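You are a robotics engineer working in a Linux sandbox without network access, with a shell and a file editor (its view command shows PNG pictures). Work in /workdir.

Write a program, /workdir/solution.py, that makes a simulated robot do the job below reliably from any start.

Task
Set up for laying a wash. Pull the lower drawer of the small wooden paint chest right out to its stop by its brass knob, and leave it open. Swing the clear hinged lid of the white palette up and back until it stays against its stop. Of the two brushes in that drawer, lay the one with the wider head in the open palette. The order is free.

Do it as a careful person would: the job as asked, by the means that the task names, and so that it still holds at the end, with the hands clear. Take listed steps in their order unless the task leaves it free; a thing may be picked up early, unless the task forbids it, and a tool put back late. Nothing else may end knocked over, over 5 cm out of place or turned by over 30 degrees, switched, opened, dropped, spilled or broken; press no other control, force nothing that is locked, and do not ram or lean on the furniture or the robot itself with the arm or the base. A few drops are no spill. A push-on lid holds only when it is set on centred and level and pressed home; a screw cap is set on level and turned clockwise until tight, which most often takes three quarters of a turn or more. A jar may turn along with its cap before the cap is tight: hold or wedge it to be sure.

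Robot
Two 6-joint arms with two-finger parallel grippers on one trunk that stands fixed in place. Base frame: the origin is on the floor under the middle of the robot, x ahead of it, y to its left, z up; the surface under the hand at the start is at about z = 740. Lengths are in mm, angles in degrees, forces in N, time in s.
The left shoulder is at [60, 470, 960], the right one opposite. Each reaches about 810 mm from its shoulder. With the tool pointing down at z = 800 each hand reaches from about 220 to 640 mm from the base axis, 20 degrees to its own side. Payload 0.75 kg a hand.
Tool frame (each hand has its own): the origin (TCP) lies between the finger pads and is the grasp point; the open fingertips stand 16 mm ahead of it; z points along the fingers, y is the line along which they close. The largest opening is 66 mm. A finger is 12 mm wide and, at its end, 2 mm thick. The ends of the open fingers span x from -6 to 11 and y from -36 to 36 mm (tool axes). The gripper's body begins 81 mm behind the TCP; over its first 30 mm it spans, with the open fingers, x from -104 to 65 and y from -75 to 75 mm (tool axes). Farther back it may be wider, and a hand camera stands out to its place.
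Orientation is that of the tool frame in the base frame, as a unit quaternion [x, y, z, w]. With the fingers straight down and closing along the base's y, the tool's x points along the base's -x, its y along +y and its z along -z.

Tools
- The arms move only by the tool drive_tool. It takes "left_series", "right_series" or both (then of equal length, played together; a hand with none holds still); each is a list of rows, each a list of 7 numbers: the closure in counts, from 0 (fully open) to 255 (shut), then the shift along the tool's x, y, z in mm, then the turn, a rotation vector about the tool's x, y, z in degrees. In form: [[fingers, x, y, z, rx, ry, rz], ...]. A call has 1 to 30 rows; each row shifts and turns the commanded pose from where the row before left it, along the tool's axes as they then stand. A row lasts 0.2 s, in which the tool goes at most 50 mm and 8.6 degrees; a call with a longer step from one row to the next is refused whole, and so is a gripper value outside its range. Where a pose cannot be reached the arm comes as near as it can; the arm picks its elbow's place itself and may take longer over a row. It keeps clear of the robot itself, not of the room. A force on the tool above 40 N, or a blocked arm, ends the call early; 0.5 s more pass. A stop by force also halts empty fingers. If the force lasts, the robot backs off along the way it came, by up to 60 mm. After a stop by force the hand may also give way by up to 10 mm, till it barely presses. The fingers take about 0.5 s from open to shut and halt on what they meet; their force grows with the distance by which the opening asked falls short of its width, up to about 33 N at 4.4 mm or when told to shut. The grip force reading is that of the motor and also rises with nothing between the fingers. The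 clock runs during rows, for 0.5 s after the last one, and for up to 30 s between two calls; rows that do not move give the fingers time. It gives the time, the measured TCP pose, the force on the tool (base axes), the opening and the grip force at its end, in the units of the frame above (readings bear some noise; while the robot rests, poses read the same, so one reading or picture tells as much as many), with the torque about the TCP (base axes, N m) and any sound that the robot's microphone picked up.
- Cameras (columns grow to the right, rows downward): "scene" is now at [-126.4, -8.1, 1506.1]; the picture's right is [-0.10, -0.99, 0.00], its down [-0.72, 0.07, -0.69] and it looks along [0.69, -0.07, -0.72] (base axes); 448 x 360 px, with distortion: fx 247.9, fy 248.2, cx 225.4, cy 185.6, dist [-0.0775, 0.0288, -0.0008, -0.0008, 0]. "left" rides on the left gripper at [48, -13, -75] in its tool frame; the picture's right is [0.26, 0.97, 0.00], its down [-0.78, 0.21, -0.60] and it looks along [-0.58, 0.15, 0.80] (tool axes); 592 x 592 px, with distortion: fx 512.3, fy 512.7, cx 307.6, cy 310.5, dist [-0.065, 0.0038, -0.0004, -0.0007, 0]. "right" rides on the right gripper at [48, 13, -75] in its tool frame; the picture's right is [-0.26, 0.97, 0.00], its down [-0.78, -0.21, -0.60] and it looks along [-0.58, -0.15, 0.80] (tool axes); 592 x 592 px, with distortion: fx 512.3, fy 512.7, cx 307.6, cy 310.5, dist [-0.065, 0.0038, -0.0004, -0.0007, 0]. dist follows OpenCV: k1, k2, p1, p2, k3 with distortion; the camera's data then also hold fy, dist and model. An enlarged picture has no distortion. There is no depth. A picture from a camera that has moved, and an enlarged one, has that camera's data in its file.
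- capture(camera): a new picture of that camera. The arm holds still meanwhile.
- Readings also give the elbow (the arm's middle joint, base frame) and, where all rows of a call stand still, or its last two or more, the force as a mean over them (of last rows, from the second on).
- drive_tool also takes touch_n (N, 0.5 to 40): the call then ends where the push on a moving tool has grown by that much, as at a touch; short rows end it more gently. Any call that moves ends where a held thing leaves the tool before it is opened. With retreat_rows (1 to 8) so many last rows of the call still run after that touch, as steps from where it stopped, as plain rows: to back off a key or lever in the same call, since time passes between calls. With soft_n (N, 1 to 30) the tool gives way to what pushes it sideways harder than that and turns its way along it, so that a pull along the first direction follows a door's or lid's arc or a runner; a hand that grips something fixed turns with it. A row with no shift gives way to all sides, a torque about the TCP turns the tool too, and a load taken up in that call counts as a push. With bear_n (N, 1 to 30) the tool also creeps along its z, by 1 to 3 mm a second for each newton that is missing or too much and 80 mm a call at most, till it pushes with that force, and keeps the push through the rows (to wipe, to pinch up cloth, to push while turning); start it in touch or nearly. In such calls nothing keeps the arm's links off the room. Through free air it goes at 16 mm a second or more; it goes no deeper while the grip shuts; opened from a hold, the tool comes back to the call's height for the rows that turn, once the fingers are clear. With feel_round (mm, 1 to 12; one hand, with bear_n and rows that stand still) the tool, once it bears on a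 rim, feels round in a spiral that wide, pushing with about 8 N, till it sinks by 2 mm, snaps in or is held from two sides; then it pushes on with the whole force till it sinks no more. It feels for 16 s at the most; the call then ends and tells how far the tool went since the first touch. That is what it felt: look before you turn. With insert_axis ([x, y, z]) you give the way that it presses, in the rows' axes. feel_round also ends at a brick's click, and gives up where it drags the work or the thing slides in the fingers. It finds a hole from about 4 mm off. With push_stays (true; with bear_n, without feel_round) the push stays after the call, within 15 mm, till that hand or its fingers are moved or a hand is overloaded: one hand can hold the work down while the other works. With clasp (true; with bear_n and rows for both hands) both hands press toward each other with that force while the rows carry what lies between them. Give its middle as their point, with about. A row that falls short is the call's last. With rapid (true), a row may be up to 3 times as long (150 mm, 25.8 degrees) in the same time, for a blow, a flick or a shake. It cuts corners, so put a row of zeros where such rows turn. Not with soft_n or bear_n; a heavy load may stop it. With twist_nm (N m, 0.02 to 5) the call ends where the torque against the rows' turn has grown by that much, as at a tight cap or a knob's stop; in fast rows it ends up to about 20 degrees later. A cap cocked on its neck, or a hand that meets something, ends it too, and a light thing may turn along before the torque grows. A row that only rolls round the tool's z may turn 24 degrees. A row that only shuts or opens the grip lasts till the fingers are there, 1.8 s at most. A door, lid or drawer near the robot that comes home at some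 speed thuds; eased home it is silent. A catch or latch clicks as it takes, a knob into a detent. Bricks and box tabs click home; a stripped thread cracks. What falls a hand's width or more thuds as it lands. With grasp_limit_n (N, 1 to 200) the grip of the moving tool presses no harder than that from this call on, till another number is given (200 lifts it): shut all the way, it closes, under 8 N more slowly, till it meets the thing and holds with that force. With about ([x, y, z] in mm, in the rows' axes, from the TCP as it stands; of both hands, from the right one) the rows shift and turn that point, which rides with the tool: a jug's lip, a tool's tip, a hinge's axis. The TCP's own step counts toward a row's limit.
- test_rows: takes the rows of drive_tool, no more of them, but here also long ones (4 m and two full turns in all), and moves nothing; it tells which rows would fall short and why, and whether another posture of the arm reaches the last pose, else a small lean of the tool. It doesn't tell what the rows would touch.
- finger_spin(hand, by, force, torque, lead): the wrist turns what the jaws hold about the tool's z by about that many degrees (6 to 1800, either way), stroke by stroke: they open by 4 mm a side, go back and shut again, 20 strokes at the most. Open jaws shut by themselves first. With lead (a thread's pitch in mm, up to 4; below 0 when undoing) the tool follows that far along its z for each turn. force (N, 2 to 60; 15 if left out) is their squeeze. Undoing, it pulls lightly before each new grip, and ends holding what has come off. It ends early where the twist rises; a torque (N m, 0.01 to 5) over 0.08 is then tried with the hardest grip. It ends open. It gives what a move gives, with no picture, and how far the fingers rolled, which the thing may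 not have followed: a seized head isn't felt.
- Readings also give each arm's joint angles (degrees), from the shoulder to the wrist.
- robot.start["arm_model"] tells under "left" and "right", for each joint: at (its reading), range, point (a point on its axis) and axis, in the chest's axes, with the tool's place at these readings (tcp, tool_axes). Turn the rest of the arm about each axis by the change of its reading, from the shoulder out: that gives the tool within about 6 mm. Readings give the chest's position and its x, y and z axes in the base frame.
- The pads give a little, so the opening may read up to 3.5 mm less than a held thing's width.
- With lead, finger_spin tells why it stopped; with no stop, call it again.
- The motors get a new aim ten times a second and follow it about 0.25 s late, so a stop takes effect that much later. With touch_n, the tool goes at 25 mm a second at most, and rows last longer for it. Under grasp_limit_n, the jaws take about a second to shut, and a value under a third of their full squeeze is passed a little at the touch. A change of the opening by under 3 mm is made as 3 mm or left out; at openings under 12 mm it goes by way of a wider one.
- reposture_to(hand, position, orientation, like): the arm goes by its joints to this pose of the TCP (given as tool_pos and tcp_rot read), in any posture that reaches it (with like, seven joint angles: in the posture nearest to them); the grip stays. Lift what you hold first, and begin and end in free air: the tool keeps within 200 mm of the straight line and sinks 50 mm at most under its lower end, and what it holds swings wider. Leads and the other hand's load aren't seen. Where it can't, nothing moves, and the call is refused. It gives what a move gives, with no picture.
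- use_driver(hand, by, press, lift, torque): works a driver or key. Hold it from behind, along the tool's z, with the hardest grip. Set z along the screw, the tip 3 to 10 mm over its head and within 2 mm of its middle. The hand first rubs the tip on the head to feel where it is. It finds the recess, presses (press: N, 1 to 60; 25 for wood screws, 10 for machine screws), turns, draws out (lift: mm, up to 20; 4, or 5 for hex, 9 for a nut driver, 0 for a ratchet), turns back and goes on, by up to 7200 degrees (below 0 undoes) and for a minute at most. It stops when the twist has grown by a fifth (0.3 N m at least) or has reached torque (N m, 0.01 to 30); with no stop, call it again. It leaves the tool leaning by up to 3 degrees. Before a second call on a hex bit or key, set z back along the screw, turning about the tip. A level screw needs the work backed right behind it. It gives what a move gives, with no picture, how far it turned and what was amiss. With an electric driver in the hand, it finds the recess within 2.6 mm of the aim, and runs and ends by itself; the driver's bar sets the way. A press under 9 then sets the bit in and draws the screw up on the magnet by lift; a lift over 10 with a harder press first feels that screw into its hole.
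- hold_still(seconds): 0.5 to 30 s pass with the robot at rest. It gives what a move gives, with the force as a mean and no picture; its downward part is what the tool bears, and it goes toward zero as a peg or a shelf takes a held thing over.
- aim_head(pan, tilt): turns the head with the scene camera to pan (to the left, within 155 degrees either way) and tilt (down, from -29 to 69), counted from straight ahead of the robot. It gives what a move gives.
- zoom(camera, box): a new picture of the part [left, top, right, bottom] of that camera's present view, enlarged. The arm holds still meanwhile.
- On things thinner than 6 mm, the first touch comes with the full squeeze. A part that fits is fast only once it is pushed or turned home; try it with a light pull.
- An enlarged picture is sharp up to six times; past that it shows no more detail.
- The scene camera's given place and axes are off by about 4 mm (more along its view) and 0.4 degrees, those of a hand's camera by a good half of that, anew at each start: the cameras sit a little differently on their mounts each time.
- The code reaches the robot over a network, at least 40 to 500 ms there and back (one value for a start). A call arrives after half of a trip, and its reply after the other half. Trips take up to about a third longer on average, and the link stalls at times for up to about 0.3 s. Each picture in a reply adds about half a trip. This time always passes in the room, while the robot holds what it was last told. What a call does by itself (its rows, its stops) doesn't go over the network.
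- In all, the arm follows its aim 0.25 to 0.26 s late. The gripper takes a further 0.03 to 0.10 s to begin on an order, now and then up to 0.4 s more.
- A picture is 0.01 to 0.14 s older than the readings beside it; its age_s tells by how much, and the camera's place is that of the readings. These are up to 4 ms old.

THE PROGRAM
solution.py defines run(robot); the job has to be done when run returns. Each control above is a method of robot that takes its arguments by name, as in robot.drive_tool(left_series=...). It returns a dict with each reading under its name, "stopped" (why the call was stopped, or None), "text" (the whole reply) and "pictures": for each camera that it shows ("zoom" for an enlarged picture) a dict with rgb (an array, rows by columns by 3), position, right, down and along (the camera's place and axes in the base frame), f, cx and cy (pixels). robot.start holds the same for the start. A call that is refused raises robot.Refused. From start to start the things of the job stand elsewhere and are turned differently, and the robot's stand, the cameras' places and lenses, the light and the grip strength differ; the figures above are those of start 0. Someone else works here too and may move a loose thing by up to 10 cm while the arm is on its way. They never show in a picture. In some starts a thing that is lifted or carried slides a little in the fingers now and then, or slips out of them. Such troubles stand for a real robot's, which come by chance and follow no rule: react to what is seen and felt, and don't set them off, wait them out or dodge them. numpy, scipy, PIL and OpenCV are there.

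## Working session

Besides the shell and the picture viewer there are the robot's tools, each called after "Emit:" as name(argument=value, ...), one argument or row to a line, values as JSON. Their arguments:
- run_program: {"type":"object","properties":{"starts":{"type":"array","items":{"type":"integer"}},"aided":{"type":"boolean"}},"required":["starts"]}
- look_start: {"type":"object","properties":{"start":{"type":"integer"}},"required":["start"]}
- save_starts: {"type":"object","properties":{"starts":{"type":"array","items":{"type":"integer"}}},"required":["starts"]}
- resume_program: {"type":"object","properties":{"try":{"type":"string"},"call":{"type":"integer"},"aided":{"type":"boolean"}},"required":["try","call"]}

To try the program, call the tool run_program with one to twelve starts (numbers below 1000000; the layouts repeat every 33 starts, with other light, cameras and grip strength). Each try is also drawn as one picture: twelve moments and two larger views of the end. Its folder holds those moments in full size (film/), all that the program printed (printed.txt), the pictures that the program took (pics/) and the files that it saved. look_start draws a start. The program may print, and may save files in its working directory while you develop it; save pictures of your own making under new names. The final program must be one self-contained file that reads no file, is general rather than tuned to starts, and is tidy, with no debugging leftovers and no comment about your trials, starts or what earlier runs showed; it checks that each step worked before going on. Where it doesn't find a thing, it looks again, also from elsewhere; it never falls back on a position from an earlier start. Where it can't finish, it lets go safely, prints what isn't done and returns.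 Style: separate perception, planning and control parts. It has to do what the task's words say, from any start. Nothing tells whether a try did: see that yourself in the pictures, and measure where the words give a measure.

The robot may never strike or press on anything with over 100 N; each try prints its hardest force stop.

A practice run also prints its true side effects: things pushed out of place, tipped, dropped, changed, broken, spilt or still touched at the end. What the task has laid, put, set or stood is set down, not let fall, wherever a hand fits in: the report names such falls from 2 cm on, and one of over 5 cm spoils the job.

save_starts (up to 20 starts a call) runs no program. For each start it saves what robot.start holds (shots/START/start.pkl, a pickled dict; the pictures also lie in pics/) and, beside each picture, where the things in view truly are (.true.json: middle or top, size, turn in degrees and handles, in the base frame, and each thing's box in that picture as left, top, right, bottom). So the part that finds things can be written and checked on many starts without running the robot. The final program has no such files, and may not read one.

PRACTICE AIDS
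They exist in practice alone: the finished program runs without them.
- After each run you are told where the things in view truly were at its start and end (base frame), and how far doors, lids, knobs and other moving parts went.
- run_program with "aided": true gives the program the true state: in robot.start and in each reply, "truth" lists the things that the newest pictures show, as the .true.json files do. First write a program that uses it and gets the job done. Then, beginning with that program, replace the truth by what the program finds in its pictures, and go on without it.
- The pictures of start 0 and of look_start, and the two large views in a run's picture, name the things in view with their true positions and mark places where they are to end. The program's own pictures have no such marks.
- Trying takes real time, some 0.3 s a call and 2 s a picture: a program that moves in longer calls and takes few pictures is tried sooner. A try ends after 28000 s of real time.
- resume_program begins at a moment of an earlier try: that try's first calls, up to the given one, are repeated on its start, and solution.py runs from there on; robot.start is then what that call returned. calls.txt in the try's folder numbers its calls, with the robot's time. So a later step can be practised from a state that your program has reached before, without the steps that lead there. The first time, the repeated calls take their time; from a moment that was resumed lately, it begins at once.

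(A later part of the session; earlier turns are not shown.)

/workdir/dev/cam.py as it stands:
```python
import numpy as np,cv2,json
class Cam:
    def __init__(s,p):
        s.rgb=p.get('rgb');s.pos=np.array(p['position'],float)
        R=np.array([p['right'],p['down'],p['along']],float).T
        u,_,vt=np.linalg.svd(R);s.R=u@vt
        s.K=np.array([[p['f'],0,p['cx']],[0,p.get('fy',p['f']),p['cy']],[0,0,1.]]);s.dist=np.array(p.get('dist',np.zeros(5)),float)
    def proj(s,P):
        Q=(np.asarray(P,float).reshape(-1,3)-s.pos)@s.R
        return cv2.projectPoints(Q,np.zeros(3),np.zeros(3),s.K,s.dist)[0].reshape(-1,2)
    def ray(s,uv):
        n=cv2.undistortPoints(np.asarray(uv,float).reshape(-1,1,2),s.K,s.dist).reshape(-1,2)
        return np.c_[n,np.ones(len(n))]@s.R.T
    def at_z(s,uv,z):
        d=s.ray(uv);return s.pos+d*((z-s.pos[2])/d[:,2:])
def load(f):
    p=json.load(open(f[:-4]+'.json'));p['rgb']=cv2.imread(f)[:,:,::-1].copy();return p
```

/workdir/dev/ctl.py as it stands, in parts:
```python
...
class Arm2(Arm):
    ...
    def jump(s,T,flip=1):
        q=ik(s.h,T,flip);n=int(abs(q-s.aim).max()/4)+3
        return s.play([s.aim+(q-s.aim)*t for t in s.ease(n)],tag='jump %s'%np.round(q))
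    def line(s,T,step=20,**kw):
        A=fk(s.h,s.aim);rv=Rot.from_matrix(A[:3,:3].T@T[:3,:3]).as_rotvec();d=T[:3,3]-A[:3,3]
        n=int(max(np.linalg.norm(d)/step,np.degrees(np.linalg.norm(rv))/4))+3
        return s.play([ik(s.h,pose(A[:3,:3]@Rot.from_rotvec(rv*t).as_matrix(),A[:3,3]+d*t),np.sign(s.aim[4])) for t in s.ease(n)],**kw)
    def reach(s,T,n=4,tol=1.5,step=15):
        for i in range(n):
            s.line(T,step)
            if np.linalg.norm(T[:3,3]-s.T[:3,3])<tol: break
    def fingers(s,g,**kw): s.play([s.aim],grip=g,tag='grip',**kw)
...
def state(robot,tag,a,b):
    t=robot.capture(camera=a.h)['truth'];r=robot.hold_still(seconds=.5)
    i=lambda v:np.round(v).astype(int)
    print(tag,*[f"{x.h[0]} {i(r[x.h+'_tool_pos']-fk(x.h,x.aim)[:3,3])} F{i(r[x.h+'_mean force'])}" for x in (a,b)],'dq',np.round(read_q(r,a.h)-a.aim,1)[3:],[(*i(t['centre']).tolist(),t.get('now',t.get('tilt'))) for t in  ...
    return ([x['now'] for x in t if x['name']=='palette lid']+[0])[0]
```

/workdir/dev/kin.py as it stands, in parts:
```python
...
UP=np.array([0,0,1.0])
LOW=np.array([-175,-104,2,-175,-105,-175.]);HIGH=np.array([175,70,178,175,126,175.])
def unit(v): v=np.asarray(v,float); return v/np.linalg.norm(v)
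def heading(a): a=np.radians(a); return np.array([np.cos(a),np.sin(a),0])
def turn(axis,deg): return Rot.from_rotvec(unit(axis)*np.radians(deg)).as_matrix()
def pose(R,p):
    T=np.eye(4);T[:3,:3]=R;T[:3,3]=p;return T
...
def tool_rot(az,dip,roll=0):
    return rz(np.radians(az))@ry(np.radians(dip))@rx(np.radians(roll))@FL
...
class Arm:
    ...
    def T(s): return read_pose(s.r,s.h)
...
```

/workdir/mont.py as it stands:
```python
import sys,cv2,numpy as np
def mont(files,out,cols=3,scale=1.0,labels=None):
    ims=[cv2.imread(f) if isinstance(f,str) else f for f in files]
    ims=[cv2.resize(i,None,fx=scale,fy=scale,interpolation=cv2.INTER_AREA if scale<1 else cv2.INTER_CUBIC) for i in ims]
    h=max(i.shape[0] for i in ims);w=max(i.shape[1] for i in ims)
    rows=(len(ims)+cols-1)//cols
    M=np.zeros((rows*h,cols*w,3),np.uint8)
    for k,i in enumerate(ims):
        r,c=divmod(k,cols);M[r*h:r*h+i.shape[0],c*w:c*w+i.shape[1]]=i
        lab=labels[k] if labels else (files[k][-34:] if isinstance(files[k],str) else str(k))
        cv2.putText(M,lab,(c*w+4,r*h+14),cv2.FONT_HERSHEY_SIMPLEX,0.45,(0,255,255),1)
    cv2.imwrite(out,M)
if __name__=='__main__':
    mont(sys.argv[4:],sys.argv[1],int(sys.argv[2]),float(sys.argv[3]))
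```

```bash
cd /workdir; sed -n 60,100p runs/017_start16/calls.txt | cut -c1-150; cat runs/017_start16/printed.txt | cut -c1-250
```

```text
60 111.8 s drive_tool
61 113.7 s drive_tool
62 114.9 s drive_tool
63 121.6 s drive_tool
64 124.0 s drive_tool
65 126.1 s drive_tool
66 127.6 s drive_tool
67 129.6 s drive_tool
68 131.2 s drive_tool
69 131.4 s capture
70 132.8 s hold_still
71 135.2 s drive_tool
72 135.4 s capture
73 136.8 s hold_still
74 138.8 s drive_tool
75 139.1 s capture
76 140.5 s hold_still
77 142.6 s drive_tool
78 142.9 s capture
79 144.3 s hold_still
80 146.9 s drive_tool
81 147.2 s capture
82 148.5 s hold_still
83 151.1 s drive_tool
84 151.3 s capture
85 152.6 s hold_still
86 155.2 s drive_tool
87 155.4 s capture
88 156.8 s hold_still
89 158.9 s drive_tool
90 159.2 s capture
91 160.6 s hold_still
92 162.7 s drive_tool
93 163.0 s capture
94 164.3 s hold_still
down r [ 0 -1  0] F[ 7 10 10] l [1 0 0] F[-11   2   6] dq [ 0.  -0.1 -0.2] [(421, 43, 789, 2.6), (422, 44, 756, 0)]
off r [ 0 -1  0] F[ 8 10  0] l [1 0 0] F[-8  2  5] dq [0. 0. 0.] [(421, 43, 789, 2.6), (422, 44, 756, 0)]
in r [0 0 0] F[-7 -8  7] l [-3  0  0] F[5 0 0] dq [0. 0. 0.] [(421, 43, 789, 2.6), (422, 44, 756, 0)]
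0 r [-1  0  0] F[  8   6 -13] l [-3  0  0] F[5 0 0] dq [0. 0. 0.] [(422, 45, 796, 5.7), (422, 44, 756, 0)]
6 r [0 1 1] F[ -3  -4 -10] l [-3  0  0] F[5 0 0] dq [-0.1  0.   0.1] [(424, 49, 807, 11.7), (422, 44, 756, 0)]
15 r [0 1 1] F[ -2  -4 -10] l [-3  0  1] F[4 0 0] dq [-0.1  0.   0. ] [(431, 66, 823, 20.3), (425, 52, 756, 0)]
30 r [0 1 1] F[ 0 -3 -8] l [-4  0  1] F[3 0 0] dq [0.  0.4 0. ] [(441, 93, 843, 33.4), (428, 62, 756, 0)]
45 r [0 0 0] F[ -8 -14   3] l [-3  0  1] F[3 0 0] dq [0. 0. 0.] [(448, 116, 857, 44.8), (428, 67, 756, 0)]
60 r [1 1 1] F[-12 -14   5] l [-4  0  1] F[3 0 0] dq [-1.3 -0.2  1.3] [(458, 149, 865, 53.7), (429, 86, 756, 0)]
70 r [0 0 0] F[-14 -17   3] l [-4  0  1] F[3 0 0] dq [-0.2 -0.1  0.1] [(470, 174, 866, 55.3), (440, 109, 756, 0)]
80 r [0 0 0] F[-15 -21   6] l [-4  0  1] F[2 0 0] dq [-0.1  0.   0. ] [(478, 192, 871, 64.9), (440, 109, 756, 0)]
Traceback (most recent call last):
  File "solution.py", line 25, in run
    a.line(tip(p,tool_rot(az,20+th*.1,-90)),10);st(th)
    ~~~~~~^^^^^^^^^^^^^^^^^^^^^^^^^^^^^^^^^^^^^
  File "/workdir/dev/ctl.py", line 43, in line
    return s.play([ik(s.h,pose(A[:3,:3]@Rot.from_rotvec(rv*t).as_matrix(),A[:3,3]+d*t),np.sign(s.aim[4])) for t in s.ease(n)],**kw)
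           ~~~~~~^^^^^^^^^^^^^^^^^^^^^^^^^^^^^^^^^^^^^^^^^^^^^^^^^^^^^^^^^^^^^^^^^^^^^^^^^^^^^^^^^^^^^^^^^^^^^^^^^^^^^^^^^^^^^^^^^^
  File "/workdir/dev/ctl.py", line 18, in play
    s.s=np.clip(s.s+(q-prev)/0.06,-1,1);prev=q
                     ~^~~~~
TypeError: unsupported operand type(s) for -: 'NoneType' and 'float'
```

View /workdir/start0/pics/000_scene.png

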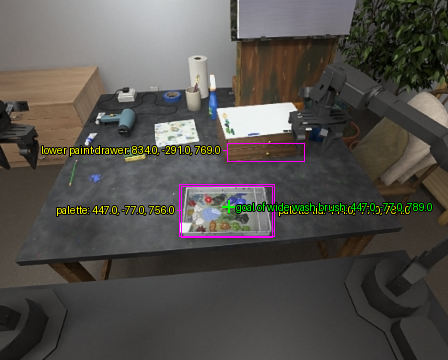

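Emit:
resume_program(
  try="runs/017_start16",
  call=79,
  aided=true,
)

```text
start 16: the program ran to its end; ended at 206 s after 37 calls; force stops 0; side effects: lower drawer was not taken as far as it goes; picture: runs/018_start16/film.png
truly, at the start (base frame, mm): lower paint drawer middle [784.0, -241.0, 769.0], slid to 0.0 (shut 0.0, open 155.0); palette lid middle [403.0, 29.0, 784.0], turned to -0.0 degrees (shut 0.0, open 109.0); palette middle [404.0, 32.0, 756.0], turned -110.0 degrees
truly, at the end (base frame, mm): lower paint drawer middle [784.0, -241.0, 769.0], slid to 0.0 (shut 0.0, open 155.0); palette lid middle [429.0, 59.0, 789.0], turned to 2.6 degrees (shut 0.0, open 109.0); palette middle [429.0, 60.0, 756.0], turned -112.0 degrees
truly, parts that move: lower paint drawer slides from 0 (shut) to 155 (open) mm: 0 at the start, 0 to 0 on the way, 0 at the end; palette lid turns from 0 (shut) to 109 (open) degrees: -0 at the start, -0 to 20.6 on the way, 2.6 at the end; upper paint drawer slides from 0 (shut) to 155 (open) mm: 0 at the start, 0 to 0 on the way, 0 at the end
start [(431, 67, 823, 20.6), (425, 52, 756, -112.0)]
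down [(434, 72, 820, 19.0), (429, 60, 756, -112.0)]
off [(429, 59, 789, 2.6), (429, 60, 756, -112.0)]
in [(429, 59, 789, 2.6), (429, 60, 756, -112.0)]
20 [(429, 59, 789, 2.6), (429, 60, 756, -112.0)]
28 [(429, 59, 789, 2.6), (429, 60, 756, -112.0)]
36 [(429, 59, 789, 2.6), (429, 60, 756, -112.0)]
44 [(429, 59, 789, 2.6), (429, 60, 756, -112.0)]
52 [(429, 59, 789, 2.6), (429, 60, 756, -112.0)]
60 [(429, 59, 789, 2.6), (429, 60, 756, -112.0)]
68 [(429, 59, 789, 2.6), (429, 60, 756, -112.0)]
76 [(429, 59, 789, 2.6), (429, 60, 756, -112.0)]
84 [(429, 59, 789, 2.6), (429, 60, 756, -112.0)]
92 [(429, 59, 789, 2.6), (429, 60, 756, -112.0)]
end [(429, 59, 789, 2.6), (429, 60, 756, -112.0)]
```

```bash
cd /workdir
cat > solution.py <<'E'
import sys;sys.path.insert(0,'/workdir/dev')
from ctl import *
from cam import *
Arm2.log=quiet
def run(robot):
    tr={t['name']:t for t in robot.start['truth']}
    yaw=tr['palette']['yaw'];out=heading(yaw);side=np.cross(UP,out)
    c=np.array(tr['palette']['centre'])*[1,1,0]
    n=side*np.sign(side[1]);az=np.degrees(np.arctan2(-n[1],-n[0]))
    a=Arm2(robot,'left');b=Arm2(robot,'right')
    st=lambda t:state(robot,t,a,b)
    def at(p,R,y=0): return pose(R,p-R@[0,y,16])
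    def zoom():
        cam=Cam(robot.capture(camera=a.h)['pictures'][a.h]);u,v=cam.proj((a.T@[0,y,16,1])[:3])[0]
        u=np.clip(u,90,500);robot.zoom(camera=a.h,box=[u-90,v-90,u+90,v+90])
    R=tool_rot(az,14,90);y=-33*np.sign(R[2,1]);pa=c+n*156+out*70+UP*766
    a.jump(at(pa+n*30+UP*150,R,y),-1);a.reach(at(pa+n*25+UP*20,R,y));st('near')
    a.reach(at(pa+n*15,R,y));zoom()
    a.line(at(pa-n*6,R,y),4,free=False);st('touch');zoom()
    for h in (8,16,24):
        a.line(at(pa-n*(6+h*.25)+UP*h,R,y),4,free=False);st('up%d'%h);zoom()
    Rb=tool_rot(az+180,30);pb=c-n*156+out*70+UP*760
    b.jump(at(pb-n*40+UP*150,Rb),-1);b.fingers(255);b.reach(at(pb-n*35,Rb))
    for d in (0,7,14,21):
        b.line(at(pb+n*(d-10),Rb),5,free=False);a.line(at(pa-n*(12+d)+UP*h,R,y),5,free=False);st(d);zoom()
    for ph in (10,20,30,-10,-20,-30,0):
        a.line(at(pa-n*(12+d)+UP*h,turn(n,ph)@R,y),5,free=False);st('roll%d'%ph)
    zoom()
E
```

```text
(no output)
```

Emit:
run_program(
  starts=[18],
  aided=true,
)

```text
start 18: the program ran to its end; ended at 122 s after 81 calls; force stops 0; side effects: palette is still touched; lower drawer was not taken as far as it goes; picture: runs/019_start18/film.png
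truly, at the start (base frame, mm): lower paint drawer middle [734.0, -291.0, 769.0], slid to 0.0 (shut 0.0, open 155.0); palette lid middle [468.0, 75.0, 784.0], turned to -0.0 degrees (shut 0.0, open 109.0); palette middle [471.0, 76.0, 756.0], turned -173.0 degrees
truly, at the end (base frame, mm): lower paint drawer middle [734.0, -291.0, 769.0], slid to 0.0 (shut 0.0, open 155.0); palette lid middle [468.0, 66.0, 788.0], turned to -0.0 degrees (shut 0.0, open 109.0); palette middle [471.0, 67.0, 760.0], turned -177.0 degrees; sponge middle [730.0, 320.0, 756.0]; upper paint drawer middle [734.0, -291.0, 835.0], slid to 0.0 (shut 0.0, open 155.0); test board middle [755.0, -287.0, 890.0], turned -175.0 degrees; paint chest middle [767.0, -288.0, 814.0], turned -175.0 degrees; pencil middle [640.0, 590.0, 744.0], turned -172.0 degrees
truly, parts that move: lower paint drawer slides from 0 (shut) to 155 (open) mm: 0 at the start, 0 to 0 on the way, 0 at the end; palette lid turns from 0 (shut) to 109 (open) degrees: -0 at the start, -0 to 0.2 on the way, -0 at the end; upper paint drawer slides from 0 (shut) to 155 (open) mm: 0 at the start, 0 to 0 on the way, 0 at the end
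near l [1 0 0] F[-8  1  7] r [ 0 -1 -1] F[1 1 1] dq [0. 0. 0.] [(468, 75, 784, -0.0), (471, 76, 756, 0)]
touch l [ 1 -1 -1] F[-7  3  7] r [ 0  0 -1] F[1 1 0] dq [0.2 0.2 0.1] [(468, 75, 784, -0.0), (471, 76, 756, 0)]
up8 l [ 2  0 -4] F[  8   0 -12] r [ 0  0 -1] F[1 1 1] dq [ 0.2  0.4 -0.1] [(468, 75, 784, -0.0), (471, 76, 756, 0)]
up16 l [ 1  0 -5] F[  7   0 -12] r [ 0  0 -1] F[1 1 1] dq [ 0.1  0.4 -0. ] [(468, 75, 784, -0.0), (471, 76, 756, 0)]
up24 l [ 0  0 -7] F[  8  -1 -16] r [0 0 0] F[0 0 1] dq [-0.   0.6  0. ] [(468, 74, 787, 0.0), (471, 75, 759, 1)]
0 l [-1  0 -5] F[ 1  0 -9] r [0 0 1] F[-9 -6  7] dq [-0.   0.7  0. ] [(467, 73, 788, 0.0), (470, 75, 760, 1)]
7 l [ 4  6 -4] F[-9 11  6] r [ 3 -4 -1] F[ -8 -10   7] dq [-0.   0.7 -0. ] [(470, 72, 788, 0.0), (473, 73, 760, 1)]
14 l [ 8 12 -6] F[-8 18  5] r [  7 -11  -4] F[ -8 -17   7] dq [ 0.1  1.  -0.2] [(471, 70, 788, 0.0), (474, 71, 760, 1)]
21 l [13 18 -7] F[-9 26  6] r [ 13 -18  -6] F[ -9 -25   7] dq [ 0.3  1.1 -0.5] [(473, 69, 787, 0.1), (476, 69, 759, 1)]
roll10 l [13 17 -6] F[-8 22  7] r [ 14 -19  -7] F[ -5 -24   6] dq [-0.1  1.2 -0.7] [(473, 66, 788, 0.1), (475, 67, 760, 1)]
roll20 l [12 18 -6] F[-9 23  6] r [ 15 -20  -8] F[ -4 -24   5] dq [-0.   1.1 -1. ] [(473, 65, 788, 0.0), (476, 66, 760, 1)]
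roll30 l [12 18 -6] F[-11  24   7] r [ 15 -21  -9] F[ -3 -24   4] dq [-0.2  1.2 -1. ] [(473, 64, 789, 0.0), (476, 65, 761, 2)]
roll-10 l [11 15 -9] F[  9  17 -15] r [ 14 -19  -9] F[ -2 -21   4] dq [0.5 0.9 0.1] [(470, 66, 785, 0.1), (473, 67, 757, 0)]
roll-20 l [13 14 -8] F[ 6 16 -1] r [ 14 -19  -9] F[ -1 -20   3] dq [0.6 0.8 0.2] [(470, 66, 787, 0.1), (473, 67, 759, 1)]
roll-30 l [14 14 -5] F[ 2 16  5] r [ 13 -18  -9] F[ -1 -20   3] dq [ 1.3  0.8 -0.1] [(469, 67, 789, 0.1), (472, 68, 761, 2)]
roll0 l [ 11  16 -10] F[-7 22  2] r [ 13 -19 -10] F[  1 -19   1] dq [ 0.1  1.1 -0.8] [(467, 67, 787, -0.0), (470, 67, 760, 1)]
```

```bash
cd /workdir; ls runs/019_start18/pics | grep png | tr '\n' ' '; python3 mont.py v/a.png 3 0.7 $(ls runs/019_start18/pics/*zoom.png | sed -n '1p;2p;4p;5p;9p;10p')
```

```text
000_left.png 000_right.png 000_scene.png 007_left.png 011_left.png 012_zoom.png 014_left.png 017_left.png 018_zoom.png 020_left.png 023_left.png 024_zoom.png 026_left.png 029_left.png 030_zoom.png 032_left.png 035_left.png 036_zoom.png 047_left.png 050_left.png 051_zoom.png 054_left.png 057_left.png 058_zoom.png 062_left.png 064_left.png 065_zoom.png 069_left.png 071_left.png 072_zoom.png 075_left.png 078_left.png 082_left.png 086_left.png 089_left.png 093_left.png 097_left.png 099_left.png 100_zoom.png 
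```

View /workdir/v/a.png

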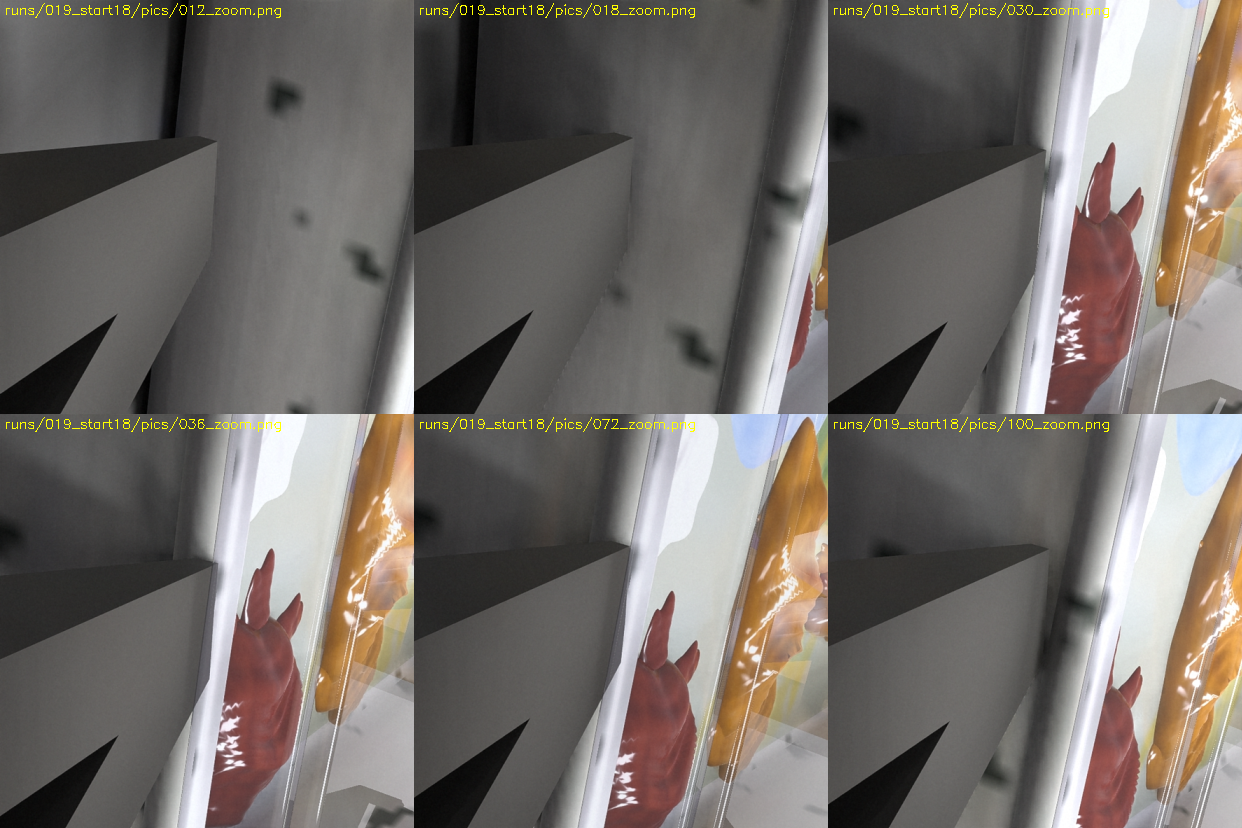

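```bash
cd /workdir
cat > solution.py <<'E'
import sys;sys.path.insert(0,'/workdir/dev')
from ctl import *
from cam import *
Arm2.log=quiet
class Tape:
    def __init__(s,robot): s.robot=robot;s.start=robot.start;s.rows={};s.hold=False;s.last=robot.start
    def drive_tool(s,**kw):
        if s.hold: s.rows.update(kw);return dict(s.last,stopped=None)
        s.last=s.robot.drive_tool(**kw);return s.last
    def both(s,a,A,b,B,step=5):
        s.hold=True;s.rows={};a.line(A,step,free=False);b.line(B,step,free=False);s.hold=False
        n=max(map(len,s.rows.values()))
        a.r=b.r=s.drive_tool(**{k:v+[[v[-1][0]]+[0]*6]*(n-len(v)) for k,v in s.rows.items()})
        if a.r['stopped']: print(a.r['stopped'])
def run(robot):
    tr={t['name']:t for t in robot.start['truth']}
    yaw=tr['palette']['yaw'];out=heading(yaw);side=np.cross(UP,out)
    c=np.array(tr['palette']['centre'])*[1,1,0]
    n=side*np.sign(side[1]);az=np.degrees(np.arctan2(-n[1],-n[0]))
    tp=Tape(robot);a=Arm2(tp,'left');b=Arm2(tp,'right')
    st=lambda t:state(robot,t,a,b)
    def at(p,R,y=0): return pose(R,p-R@[0,y,16])
    R=tool_rot(az,28);pa=c+n*156+UP*756
    Rb=tool_rot(az+180,28);pb=c-n*156+UP*756
    for x,p,Q,s in ((a,pa,R,1),(b,pb,Rb,-1)):
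        x.jump(at(p+s*n*40+UP*150,Q),-1);x.fingers(255);x.reach(at(p+s*n*25,Q))
    for d in (6,10,14,18,24):
        tp.both(a,at(pa-n*d,R),b,at(pb+n*d,Rb));st('sq%d'%d)
        tp.both(a,at(pa-n*d+UP*14,R),b,at(pb+n*d+UP*14,Rb));st(' up')
        robot.hold_still(seconds=10);st(' 10s')
        tp.both(a,at(pa-n*d,R),b,at(pb+n*d,Rb))
        tp.both(a,at(pa+n*20,R),b,at(pb-n*20,Rb));a.aim=a.q;b.aim=b.q
E
```

```text
(no output)
```

Emit:
run_program(
  starts=[18],
  aided=true,
)

```text
start 18: the program ran to its end; ended at 176 s after 68 calls; force stops 0; side effects: lower drawer was not taken as far as it goes; picture: runs/020_start18/film.png
truly, at the start (base frame, mm): lower paint drawer middle [734.0, -291.0, 769.0], slid to 0.0 (shut 0.0, open 155.0); palette lid middle [468.0, 75.0, 784.0], turned to -0.0 degrees (shut 0.0, open 109.0); palette middle [471.0, 76.0, 756.0], turned -173.0 degrees
truly, at the end (base frame, mm): lower paint drawer middle [734.0, -291.0, 769.0], slid to 0.0 (shut 0.0, open 155.0); palette lid middle [444.0, 81.0, 784.0], turned to -0.0 degrees (shut 0.0, open 109.0); palette middle [448.0, 81.0, 756.0], turned -180.0 degrees; sponge middle [730.0, 320.0, 756.0]; upper paint drawer middle [734.0, -291.0, 835.0], slid to 0.0 (shut 0.0, open 155.0); test board middle [755.0, -287.0, 890.0], turned -175.0 degrees; paint chest middle [767.0, -288.0, 814.0], turned -175.0 degrees; pencil middle [640.0, 590.0, 744.0], turned -172.0 degrees; eraser middle [790.0, 560.0, 746.0], turned -110.0 degrees
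truly, parts that move: lower paint drawer slides from 0 (shut) to 155 (open) mm: 0 at the start, 0 to 0 on the way, 0 at the end; palette lid turns from 0 (shut) to 109 (open) degrees: -0 at the start, -0 to -0 on the way, -0 at the end; upper paint drawer slides from 0 (shut) to 155 (open) mm: 0 at the start, 0 to 0 on the way, 0 at the end
sq6 l [1 3 2] F[-10   6   7] r [ 5 -4  0] F[-14 -12   8] dq [-0.2 -0.2 -0.3] [(467, 81, 784, -0.0), (470, 82, 756, 0)]
 up l [ 0  3 -1] F[ 11   1 -13] r [ 3 -5 -3] F[ 17   4 -12] dq [-0.2  0.1 -0.2] [(467, 81, 784, -0.0), (470, 82, 756, 0)]
 10s l [-1  3  0] F[  4   2 -10] r [ 2 -4 -1] F[ 8  1 -9] dq [-0.3  0.2 -0.2] [(467, 82, 784, 0.0), (470, 82, 757, 0)]
sq10 l [3 7 0] F[-10  10   7] r [ 9 -8  2] F[-11 -13   8] dq [-0.2  0.2 -0.5] [(467, 82, 784, -0.0), (470, 82, 756, 0)]
 up l [ 2  7 -2] F[  8   6 -11] r [ 7 -8 -2] F[ 17   2 -12] dq [ 0.   0.7 -0.2] [(467, 81, 784, -0.0), (470, 82, 756, 0)]
 10s l [ 0  6 -1] F[-1  5 -6] r [ 5 -8 -1] F[ 8 -3 -9] dq [-0.3  0.8 -0.1] [(445, 83, 785, 0.0), (448, 83, 757, 0)]
sq14 l [ 5 10  0] F[-8 11  7] r [  8 -11   1] F[-15 -17   8] dq [ 0.1  0.5 -0.5] [(444, 84, 784, -0.0), (448, 84, 756, 0)]
 up l [ 4 10 -4] F[ 11   7 -12] r [  6 -11  -3] F[ 17  -1 -13] dq [-0.2  0.5 -0.2] [(444, 84, 784, -0.0), (448, 84, 756, 0)]
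 10s l [ 3 10 -2] F[ 5  8 -8] r [  4 -11  -1] F[ 4 -6 -8] dq [-0.3  0.5 -0.1] [(444, 84, 784, 0.0), (448, 84, 757, 0)]
sq18 l [ 7 15  0] F[-10  16   7] r [  9 -15  -1] F[-16 -20   9] dq [-0.   0.4 -0.6] [(445, 84, 784, -0.0), (448, 84, 756, 0)]
 up l [ 6 14 -3] F[ 11  11 -12] r [  7 -15  -5] F[ 16  -3 -13] dq [-0.1  0.4 -0.3] [(445, 84, 784, -0.0), (448, 84, 756, 0)]
 10s l [ 5 14 -2] F[ 5 11 -9] r [  7 -15  -2] F[ 8 -8 -8] dq [-0.3  0.5 -0.3] [(445, 84, 784, 0.0), (448, 84, 756, 0)]
sq24 l [11 20 -1] F[-10  21   8] r [ 14 -21  -3] F[-17 -25   9] dq [-0.2  0.7 -0.2] [(444, 84, 784, -0.0), (447, 84, 756, 0)]
 up l [10 19 -4] F[ 11  16 -12] r [ 12 -22  -7] F[ 13  -9 -11] dq [-0.4  0.8  0.2] [(444, 83, 784, -0.0), (447, 83, 756, 0)]
 10s l [ 9 19 -2] F[ 5 17 -8] r [ 12 -22  -4] F[  7 -12  -8] dq [-0.4  0.9  0.2] [(444, 83, 784, -0.0), (447, 83, 756, 0)]
```

```bash
cd /workdir; ls runs/020_start18/pics | grep png | tr '\n' ' '; python3 mont.py v/a.png 3 0.7 $(ls runs/020_start18/pics/*left.png | sed -n '5p;6p;7p;14p;15p;16p'); grep -v "^near\|^sq\|^ " runs/020_start18/printed.txt | head; ls runs/020_start18 runs/020_start18/film
```

```text
000_left.png 000_right.png 000_scene.png 021_left.png 025_left.png 029_left.png 035_left.png 039_left.png 043_left.png 049_left.png 053_left.png 057_left.png 063_left.png 067_left.png 071_left.png 077_left.png 080_left.png 084_left.png runs/020_start18:
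calls.txt
film
film.png
pics
printed.txt
solution.py

runs/020_start18/film:
00_0s.png
01_13s.png
02_28s.png
03_34s.png
04_46s.png
05_68s.png
06_88s.png
07_101s.png
08_121s.png
09_128s.png
10_152s.png
11_176s.png
```

View /workdir/v/a.png

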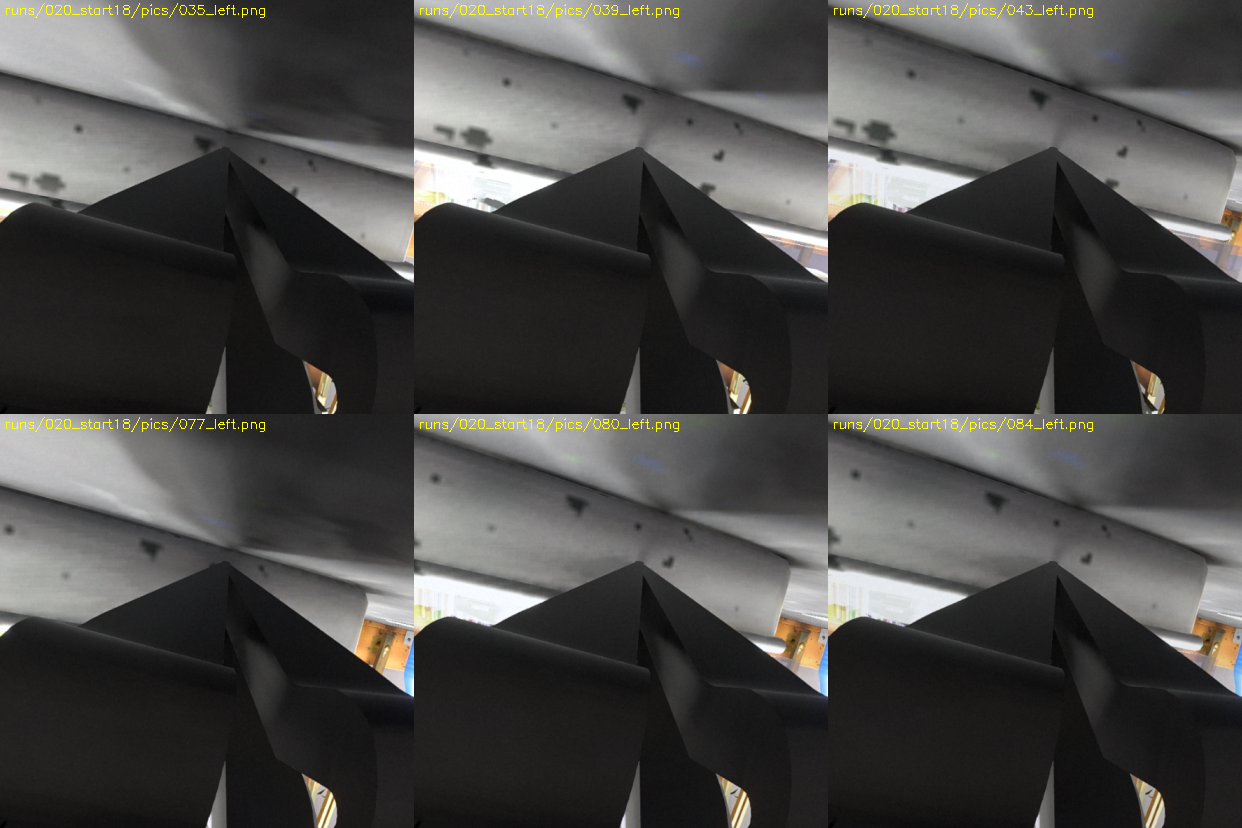

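```bash
cd /workdir
python3 - <<'E'
s=open('solution.py').read()
open('dev/tape.py','w').write(s[s.index('class Tape'):s.index('def run')])
E
cat > solution.py <<'E'
import sys;sys.path.insert(0,'/workdir/dev')
from ctl import *
from cam import *
from tape import Tape
Arm2.log=quiet
def run(robot):
    tr={t['name']:t for t in robot.start['truth']}
    yaw=tr['palette']['yaw'];out=heading(yaw);side=np.cross(UP,out)
    c=np.array(tr['palette']['centre'])*[1,1,0]
    n=side*np.sign(side[1]);az=np.degrees(np.arctan2(-n[1],-n[0]))
    tp=Tape(robot);a=Arm2(tp,'left');b=Arm2(tp,'right')
    st=lambda t:state(robot,t,a,b)
    def at(p,R): return pose(R,p-R@[0,-33*np.sign(R[:,1]@out),16])
    R=tool_rot(az+25,28);pa=c+n*156+out*82+UP*756
    Rb=tool_rot(az+180-25,28);pb=c-n*156+out*82+UP*756
    for x,p,Q,s in ((a,pa,R,1),(b,pb,Rb,-1)):
        x.jump(at(p+s*n*40+UP*150,Q),-1);x.reach(at(p+s*n*25,Q))
    for d in (6,10,14,20):
        tp.both(a,at(pa-n*d,R),b,at(pb+n*d,Rb));st('sq%d'%d)
        tp.both(a,at(pa-n*d+UP*10,R),b,at(pb+n*d+UP*10,Rb));st(' up')
        robot.hold_still(seconds=3);st(' 3s')
        tp.both(a,at(pa-n*d,R),b,at(pb+n*d,Rb))
        tp.both(a,at(pa+n*20,R),b,at(pb-n*20,Rb));a.aim=a.q;b.aim=b.q
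E
```

```text
(no output)
```

Emit:
run_program(
  starts=[18],
  aided=true,
)

```text
start 18: the program ran to its end; ended at 111 s after 53 calls; force stops 0; side effects: lower drawer was not taken as far as it goes; picture: runs/021_start18/film.png
truly, at the start (base frame, mm): lower paint drawer middle [734.0, -291.0, 769.0], slid to 0.0 (shut 0.0, open 155.0); palette lid middle [468.0, 75.0, 784.0], turned to -0.0 degrees (shut 0.0, open 109.0); palette middle [471.0, 76.0, 756.0], turned -173.0 degrees
truly, at the end (base frame, mm): lower paint drawer middle [734.0, -291.0, 769.0], slid to 0.0 (shut 0.0, open 155.0); palette lid middle [468.0, 84.0, 784.0], turned to -0.0 degrees (shut 0.0, open 109.0); palette middle [471.0, 84.0, 756.0], turned -175.0 degrees; sponge middle [730.0, 320.0, 756.0]; upper paint drawer middle [734.0, -291.0, 835.0], slid to 0.0 (shut 0.0, open 155.0); test board middle [755.0, -287.0, 890.0], turned -175.0 degrees; pencil middle [640.0, 590.0, 744.0], turned -172.0 degrees
truly, parts that move: lower paint drawer slides from 0 (shut) to 155 (open) mm: 0 at the start, 0 to 0 on the way, 0 at the end; palette lid turns from 0 (shut) to 109 (open) degrees: -0 at the start, -0 to -0 on the way, -0 at the end; upper paint drawer slides from 0 (shut) to 155 (open) mm: 0 at the start, 0 to 0 on the way, 0 at the end
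sq6 l [1 2 1] F[-6  5  4] r [ 2 -1 -1] F[-7 -9  8] dq [-0.1  0.5 -0. ] [(467, 85, 784, -0.0), (470, 85, 756, 0)]
 up l [ 1  1 -5] F[  2  -1 -15] r [ 1 -2 -6] F[  7   5 -14] dq [ 0.3  0.4 -0.1] [(467, 85, 784, -0.0), (470, 85, 756, 0)]
 3s l [ 0  1 -5] F[  1   0 -13] r [ 0 -2 -6] F[  5   3 -12] dq [ 0.2  0.4 -0.1] [(467, 85, 784, -0.0), (470, 85, 756, 0)]
sq10 l [-1  5  0] F[-6  8  2] r [ 2 -5  0] F[-7 -9 -2] dq [ 0.4 -0.2 -0.2] [(467, 85, 784, -0.0), (470, 86, 756, 0)]
 up l [-2  5 -7] F[  2   2 -16] r [ 2 -4 -2] F[  8   3 -14] dq [0.7 0.2 0.1] [(467, 86, 784, -0.0), (470, 86, 756, 0)]
 3s l [-3  5 -7] F[  2   3 -12] r [ 1 -4 -1] F[  5   1 -12] dq [0.6 0.3 0.1] [(467, 86, 784, -0.0), (470, 86, 756, 0)]
sq14 l [3 8 0] F[-6 13  5] r [ 6 -8  1] F[ -7 -14   7] dq [ 1.4 -0.   0.1] [(467, 86, 784, -0.0), (470, 86, 756, 0)]
 up l [ 0  8 -8] F[  3   5 -16] r [ 5 -8 -4] F[  7  -1 -15] dq [1.4 0.2 0.4] [(467, 85, 784, -0.0), (470, 85, 756, 0)]
 3s l [-1  8 -7] F[  1   6 -13] r [ 4 -8 -3] F[  4  -5 -10] dq [1.4 0.2 0.4] [(467, 85, 784, -0.0), (470, 85, 756, 0)]
sq20 l [ 5 12  0] F[-3 16 11] r [ 12 -13   0] F[ -6 -20   9] dq [ 1.3 -0.1  0.3] [(468, 84, 784, -0.0), (471, 84, 756, 0)]
 up l [ 2 12 -9] F[  3   9 -16] r [ 11 -14  -7] F[  8  -6 -15] dq [ 1.5 -0.4  0.2] [(468, 84, 784, -0.0), (471, 84, 756, 0)]
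 3s l [ 1 12 -9] F[  1  11 -13] r [ 10 -14  -6] F[  6  -8 -12] dq [ 1.5 -0.3  0.2] [(468, 84, 784, -0.0), (471, 84, 756, 0)]
```

```bash
cd /workdir; python3 - <<'E'
s=open('solution.py').read()
i=s.index("    for d in (6")
s=s[:i]+'''    for d in (7,12,20):
        tp.both(a,at(pa-n*d,R),b,at(pb+n*d,Rb));st('sq%d'%d)
        for h in (10,14,18,22):
            tp.both(a,at(pa-n*d+UP*h,R),b,at(pb+n*d+UP*h,Rb));st(' up%d'%h)
        tp.both(a,at(pa-n*d,R),b,at(pb+n*d,Rb))
        tp.both(a,at(pa+n*20,R),b,at(pb-n*20,Rb));a.aim=a.q;b.aim=b.q
'''
open('solution.py','w').write(s)
E
```

```text
(no output)
```

Emit:
run_program(
  starts=[18],
  aided=true,
)

```text
start 18: the program ran to its end; ended at 108 s after 60 calls; force stops 0; side effects: lower drawer was not taken as far as it goes; picture: runs/022_start18/film.png
truly, at the start (base frame, mm): lower paint drawer middle [734.0, -291.0, 769.0], slid to 0.0 (shut 0.0, open 155.0); palette lid middle [468.0, 75.0, 784.0], turned to -0.0 degrees (shut 0.0, open 109.0); palette middle [471.0, 76.0, 756.0], turned -173.0 degrees
truly, at the end (base frame, mm): lower paint drawer middle [734.0, -291.0, 769.0], slid to 0.0 (shut 0.0, open 155.0); palette lid middle [466.0, 82.0, 784.0], turned to -0.0 degrees (shut 0.0, open 109.0); palette middle [469.0, 83.0, 756.0], turned -177.0 degrees; sponge middle [730.0, 320.0, 756.0]; upper paint drawer middle [734.0, -291.0, 835.0], slid to 0.0 (shut 0.0, open 155.0); test board middle [755.0, -287.0, 890.0], turned -175.0 degrees; pencil middle [640.0, 590.0, 744.0], turned -172.0 degrees
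truly, parts that move: lower paint drawer slides from 0 (shut) to 155 (open) mm: 0 at the start, 0 to 0 on the way, 0 at the end; palette lid turns from 0 (shut) to 109 (open) degrees: -0 at the start, -0 to -0 on the way, -0 at the end; upper paint drawer slides from 0 (shut) to 155 (open) mm: 0 at the start, 0 to 0 on the way, 0 at the end
sq7 l [1 1 0] F[-5  7  0] r [ 3 -3 -1] F[ -7 -10   8] dq [ 0.1  0.1 -0. ] [(467, 85, 784, -0.0), (470, 85, 756, 0)]
 up10 l [ 2  1 -6] F[  3   1 -16] r [ 1 -3 -7] F[  6   2 -14] dq [ 0.6 -0.2 -0.2] [(467, 85, 784, -0.0), (470, 85, 756, 0)]
 up14 l [ 2  1 -6] F[  3   1 -16] r [ 1 -3 -6] F[  7   3 -14] dq [ 0.6 -0.1 -0. ] [(467, 85, 784, -0.0), (470, 85, 756, 0)]
 up18 l [ 0  1 -6] F[  3   0 -15] r [ 0 -3 -8] F[  7   4 -15] dq [ 0.4 -0.4 -0.2] [(467, 85, 784, -0.0), (470, 85, 756, 0)]
 up22 l [ 1  1 -5] F[  4  -1 -15] r [ -1  -4 -10] F[  9   5 -18] dq [ 0.4 -0.3 -0.2] [(467, 84, 785, 0.0), (470, 84, 757, 0)]
sq12 l [-1  6  0] F[-5 10  3] r [ 3 -7 -1] F[ -6 -11   5] dq [ 0.6  0.  -0.1] [(467, 85, 784, -0.0), (470, 85, 756, 0)]
 up10 l [-2  6 -7] F[  3   3 -16] r [ 4 -7 -4] F[  8   0 -14] dq [ 0.9 -0.4 -0.3] [(467, 85, 784, -0.0), (470, 85, 756, 0)]
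 up14 l [-2  6 -8] F[  3   2 -16] r [ 3 -7 -5] F[  8   1 -14] dq [ 0.9 -0.3 -0.1] [(467, 85, 784, -0.0), (470, 85, 756, 0)]
 up18 l [-2  6 -7] F[  4   3 -16] r [ 1 -7 -7] F[  8   2 -17] dq [ 0.8 -0.3 -0.1] [(467, 85, 784, 0.0), (470, 85, 756, 0)]
 up22 l [-3  5 -7] F[  3   1 -16] r [  0  -8 -10] F[  8   2 -18] dq [ 0.7 -0.2 -0.2] [(468, 84, 785, 0.0), (471, 85, 757, 0)]
sq20 l [ 6 13  0] F[-6 20  5] r [ 10 -13   0] F[ -7 -21   8] dq [ 1.   0.1 -0.1] [(467, 84, 784, -0.0), (470, 84, 756, 0)]
 up10 l [ 3 12 -9] F[  3   9 -15] r [  8 -14  -6] F[  8  -6 -15] dq [1.2 0.2 0.4] [(467, 84, 784, -0.0), (470, 84, 756, 0)]
 up14 l [  2  13 -11] F[  3  10 -17] r [  8 -13  -6] F[  8  -5 -15] dq [1.3 0.3 0.5] [(467, 84, 784, -0.0), (470, 84, 756, 0)]
 up18 l [  2  13 -11] F[  3   9 -17] r [  7 -14  -7] F[  8  -5 -17] dq [1.4 0.2 0.5] [(467, 84, 784, 0.0), (470, 84, 756, 0)]
 up22 l [  1  12 -11] F[  3   8 -17] r [  7 -14 -11] F[  9  -4 -19] dq [1.1 0.2 0.5] [(466, 83, 784, 0.0), (469, 83, 757, 0)]
```

```bash
cd /workdir
cat > solution.py <<'E'
import sys;sys.path.insert(0,'/workdir/dev')
from ctl import *
from cam import *
Arm2.log=quiet
def run(robot):
    tr={t['name']:t for t in robot.start['truth']}
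    yaw=tr['palette']['yaw'];out=heading(yaw);az=yaw+180
    h='right' if out[1]<0 else 'left'
    a=Arm2(robot,h)
    def st(tag):
        t={x['name']:x for x in robot.capture(camera='scene')['truth']}
        print(tag,t['palette']['centre'],t['palette']['yaw'],t['palette lid']['now']);return t
    def at(p,R): return pose(R,p-R@[0,-33*np.sign(R[2,1]),16])
    R=tool_rot(az,24,90)
    c=np.array(tr['palette']['centre'])*[1,1,0];pa=c+out*116+UP*756
    a.jump(at(pa+out*40+UP*150,R),-1);a.reach(at(pa+out*40,R))
    for A in (50,80,110,145):
        c=np.array(st('pre')['palette']['centre'])*[1,1,0];pa=c+out*116+UP*754
        a.reach(at(pa,R));a.line(at(pa+UP*1,R),free=False)
        d=R.T@unit(UP-.22*out)
        a.r=robot.drive_tool(**{h+'_series':[[0,*(d*A),0,0,0],[0,*(d*(55-A)),0,0,0]]},rapid=True);a.aim=a.q
        print(a.r['stopped'] or '',np.round(a.T[2,3]-at(pa,R)[2,3]),end=' ')
        if st('A%d'%A)['palette lid']['now']>1: break
        a.line(at(pa+UP*8,R),6)
E
```

```text
(no output)
```

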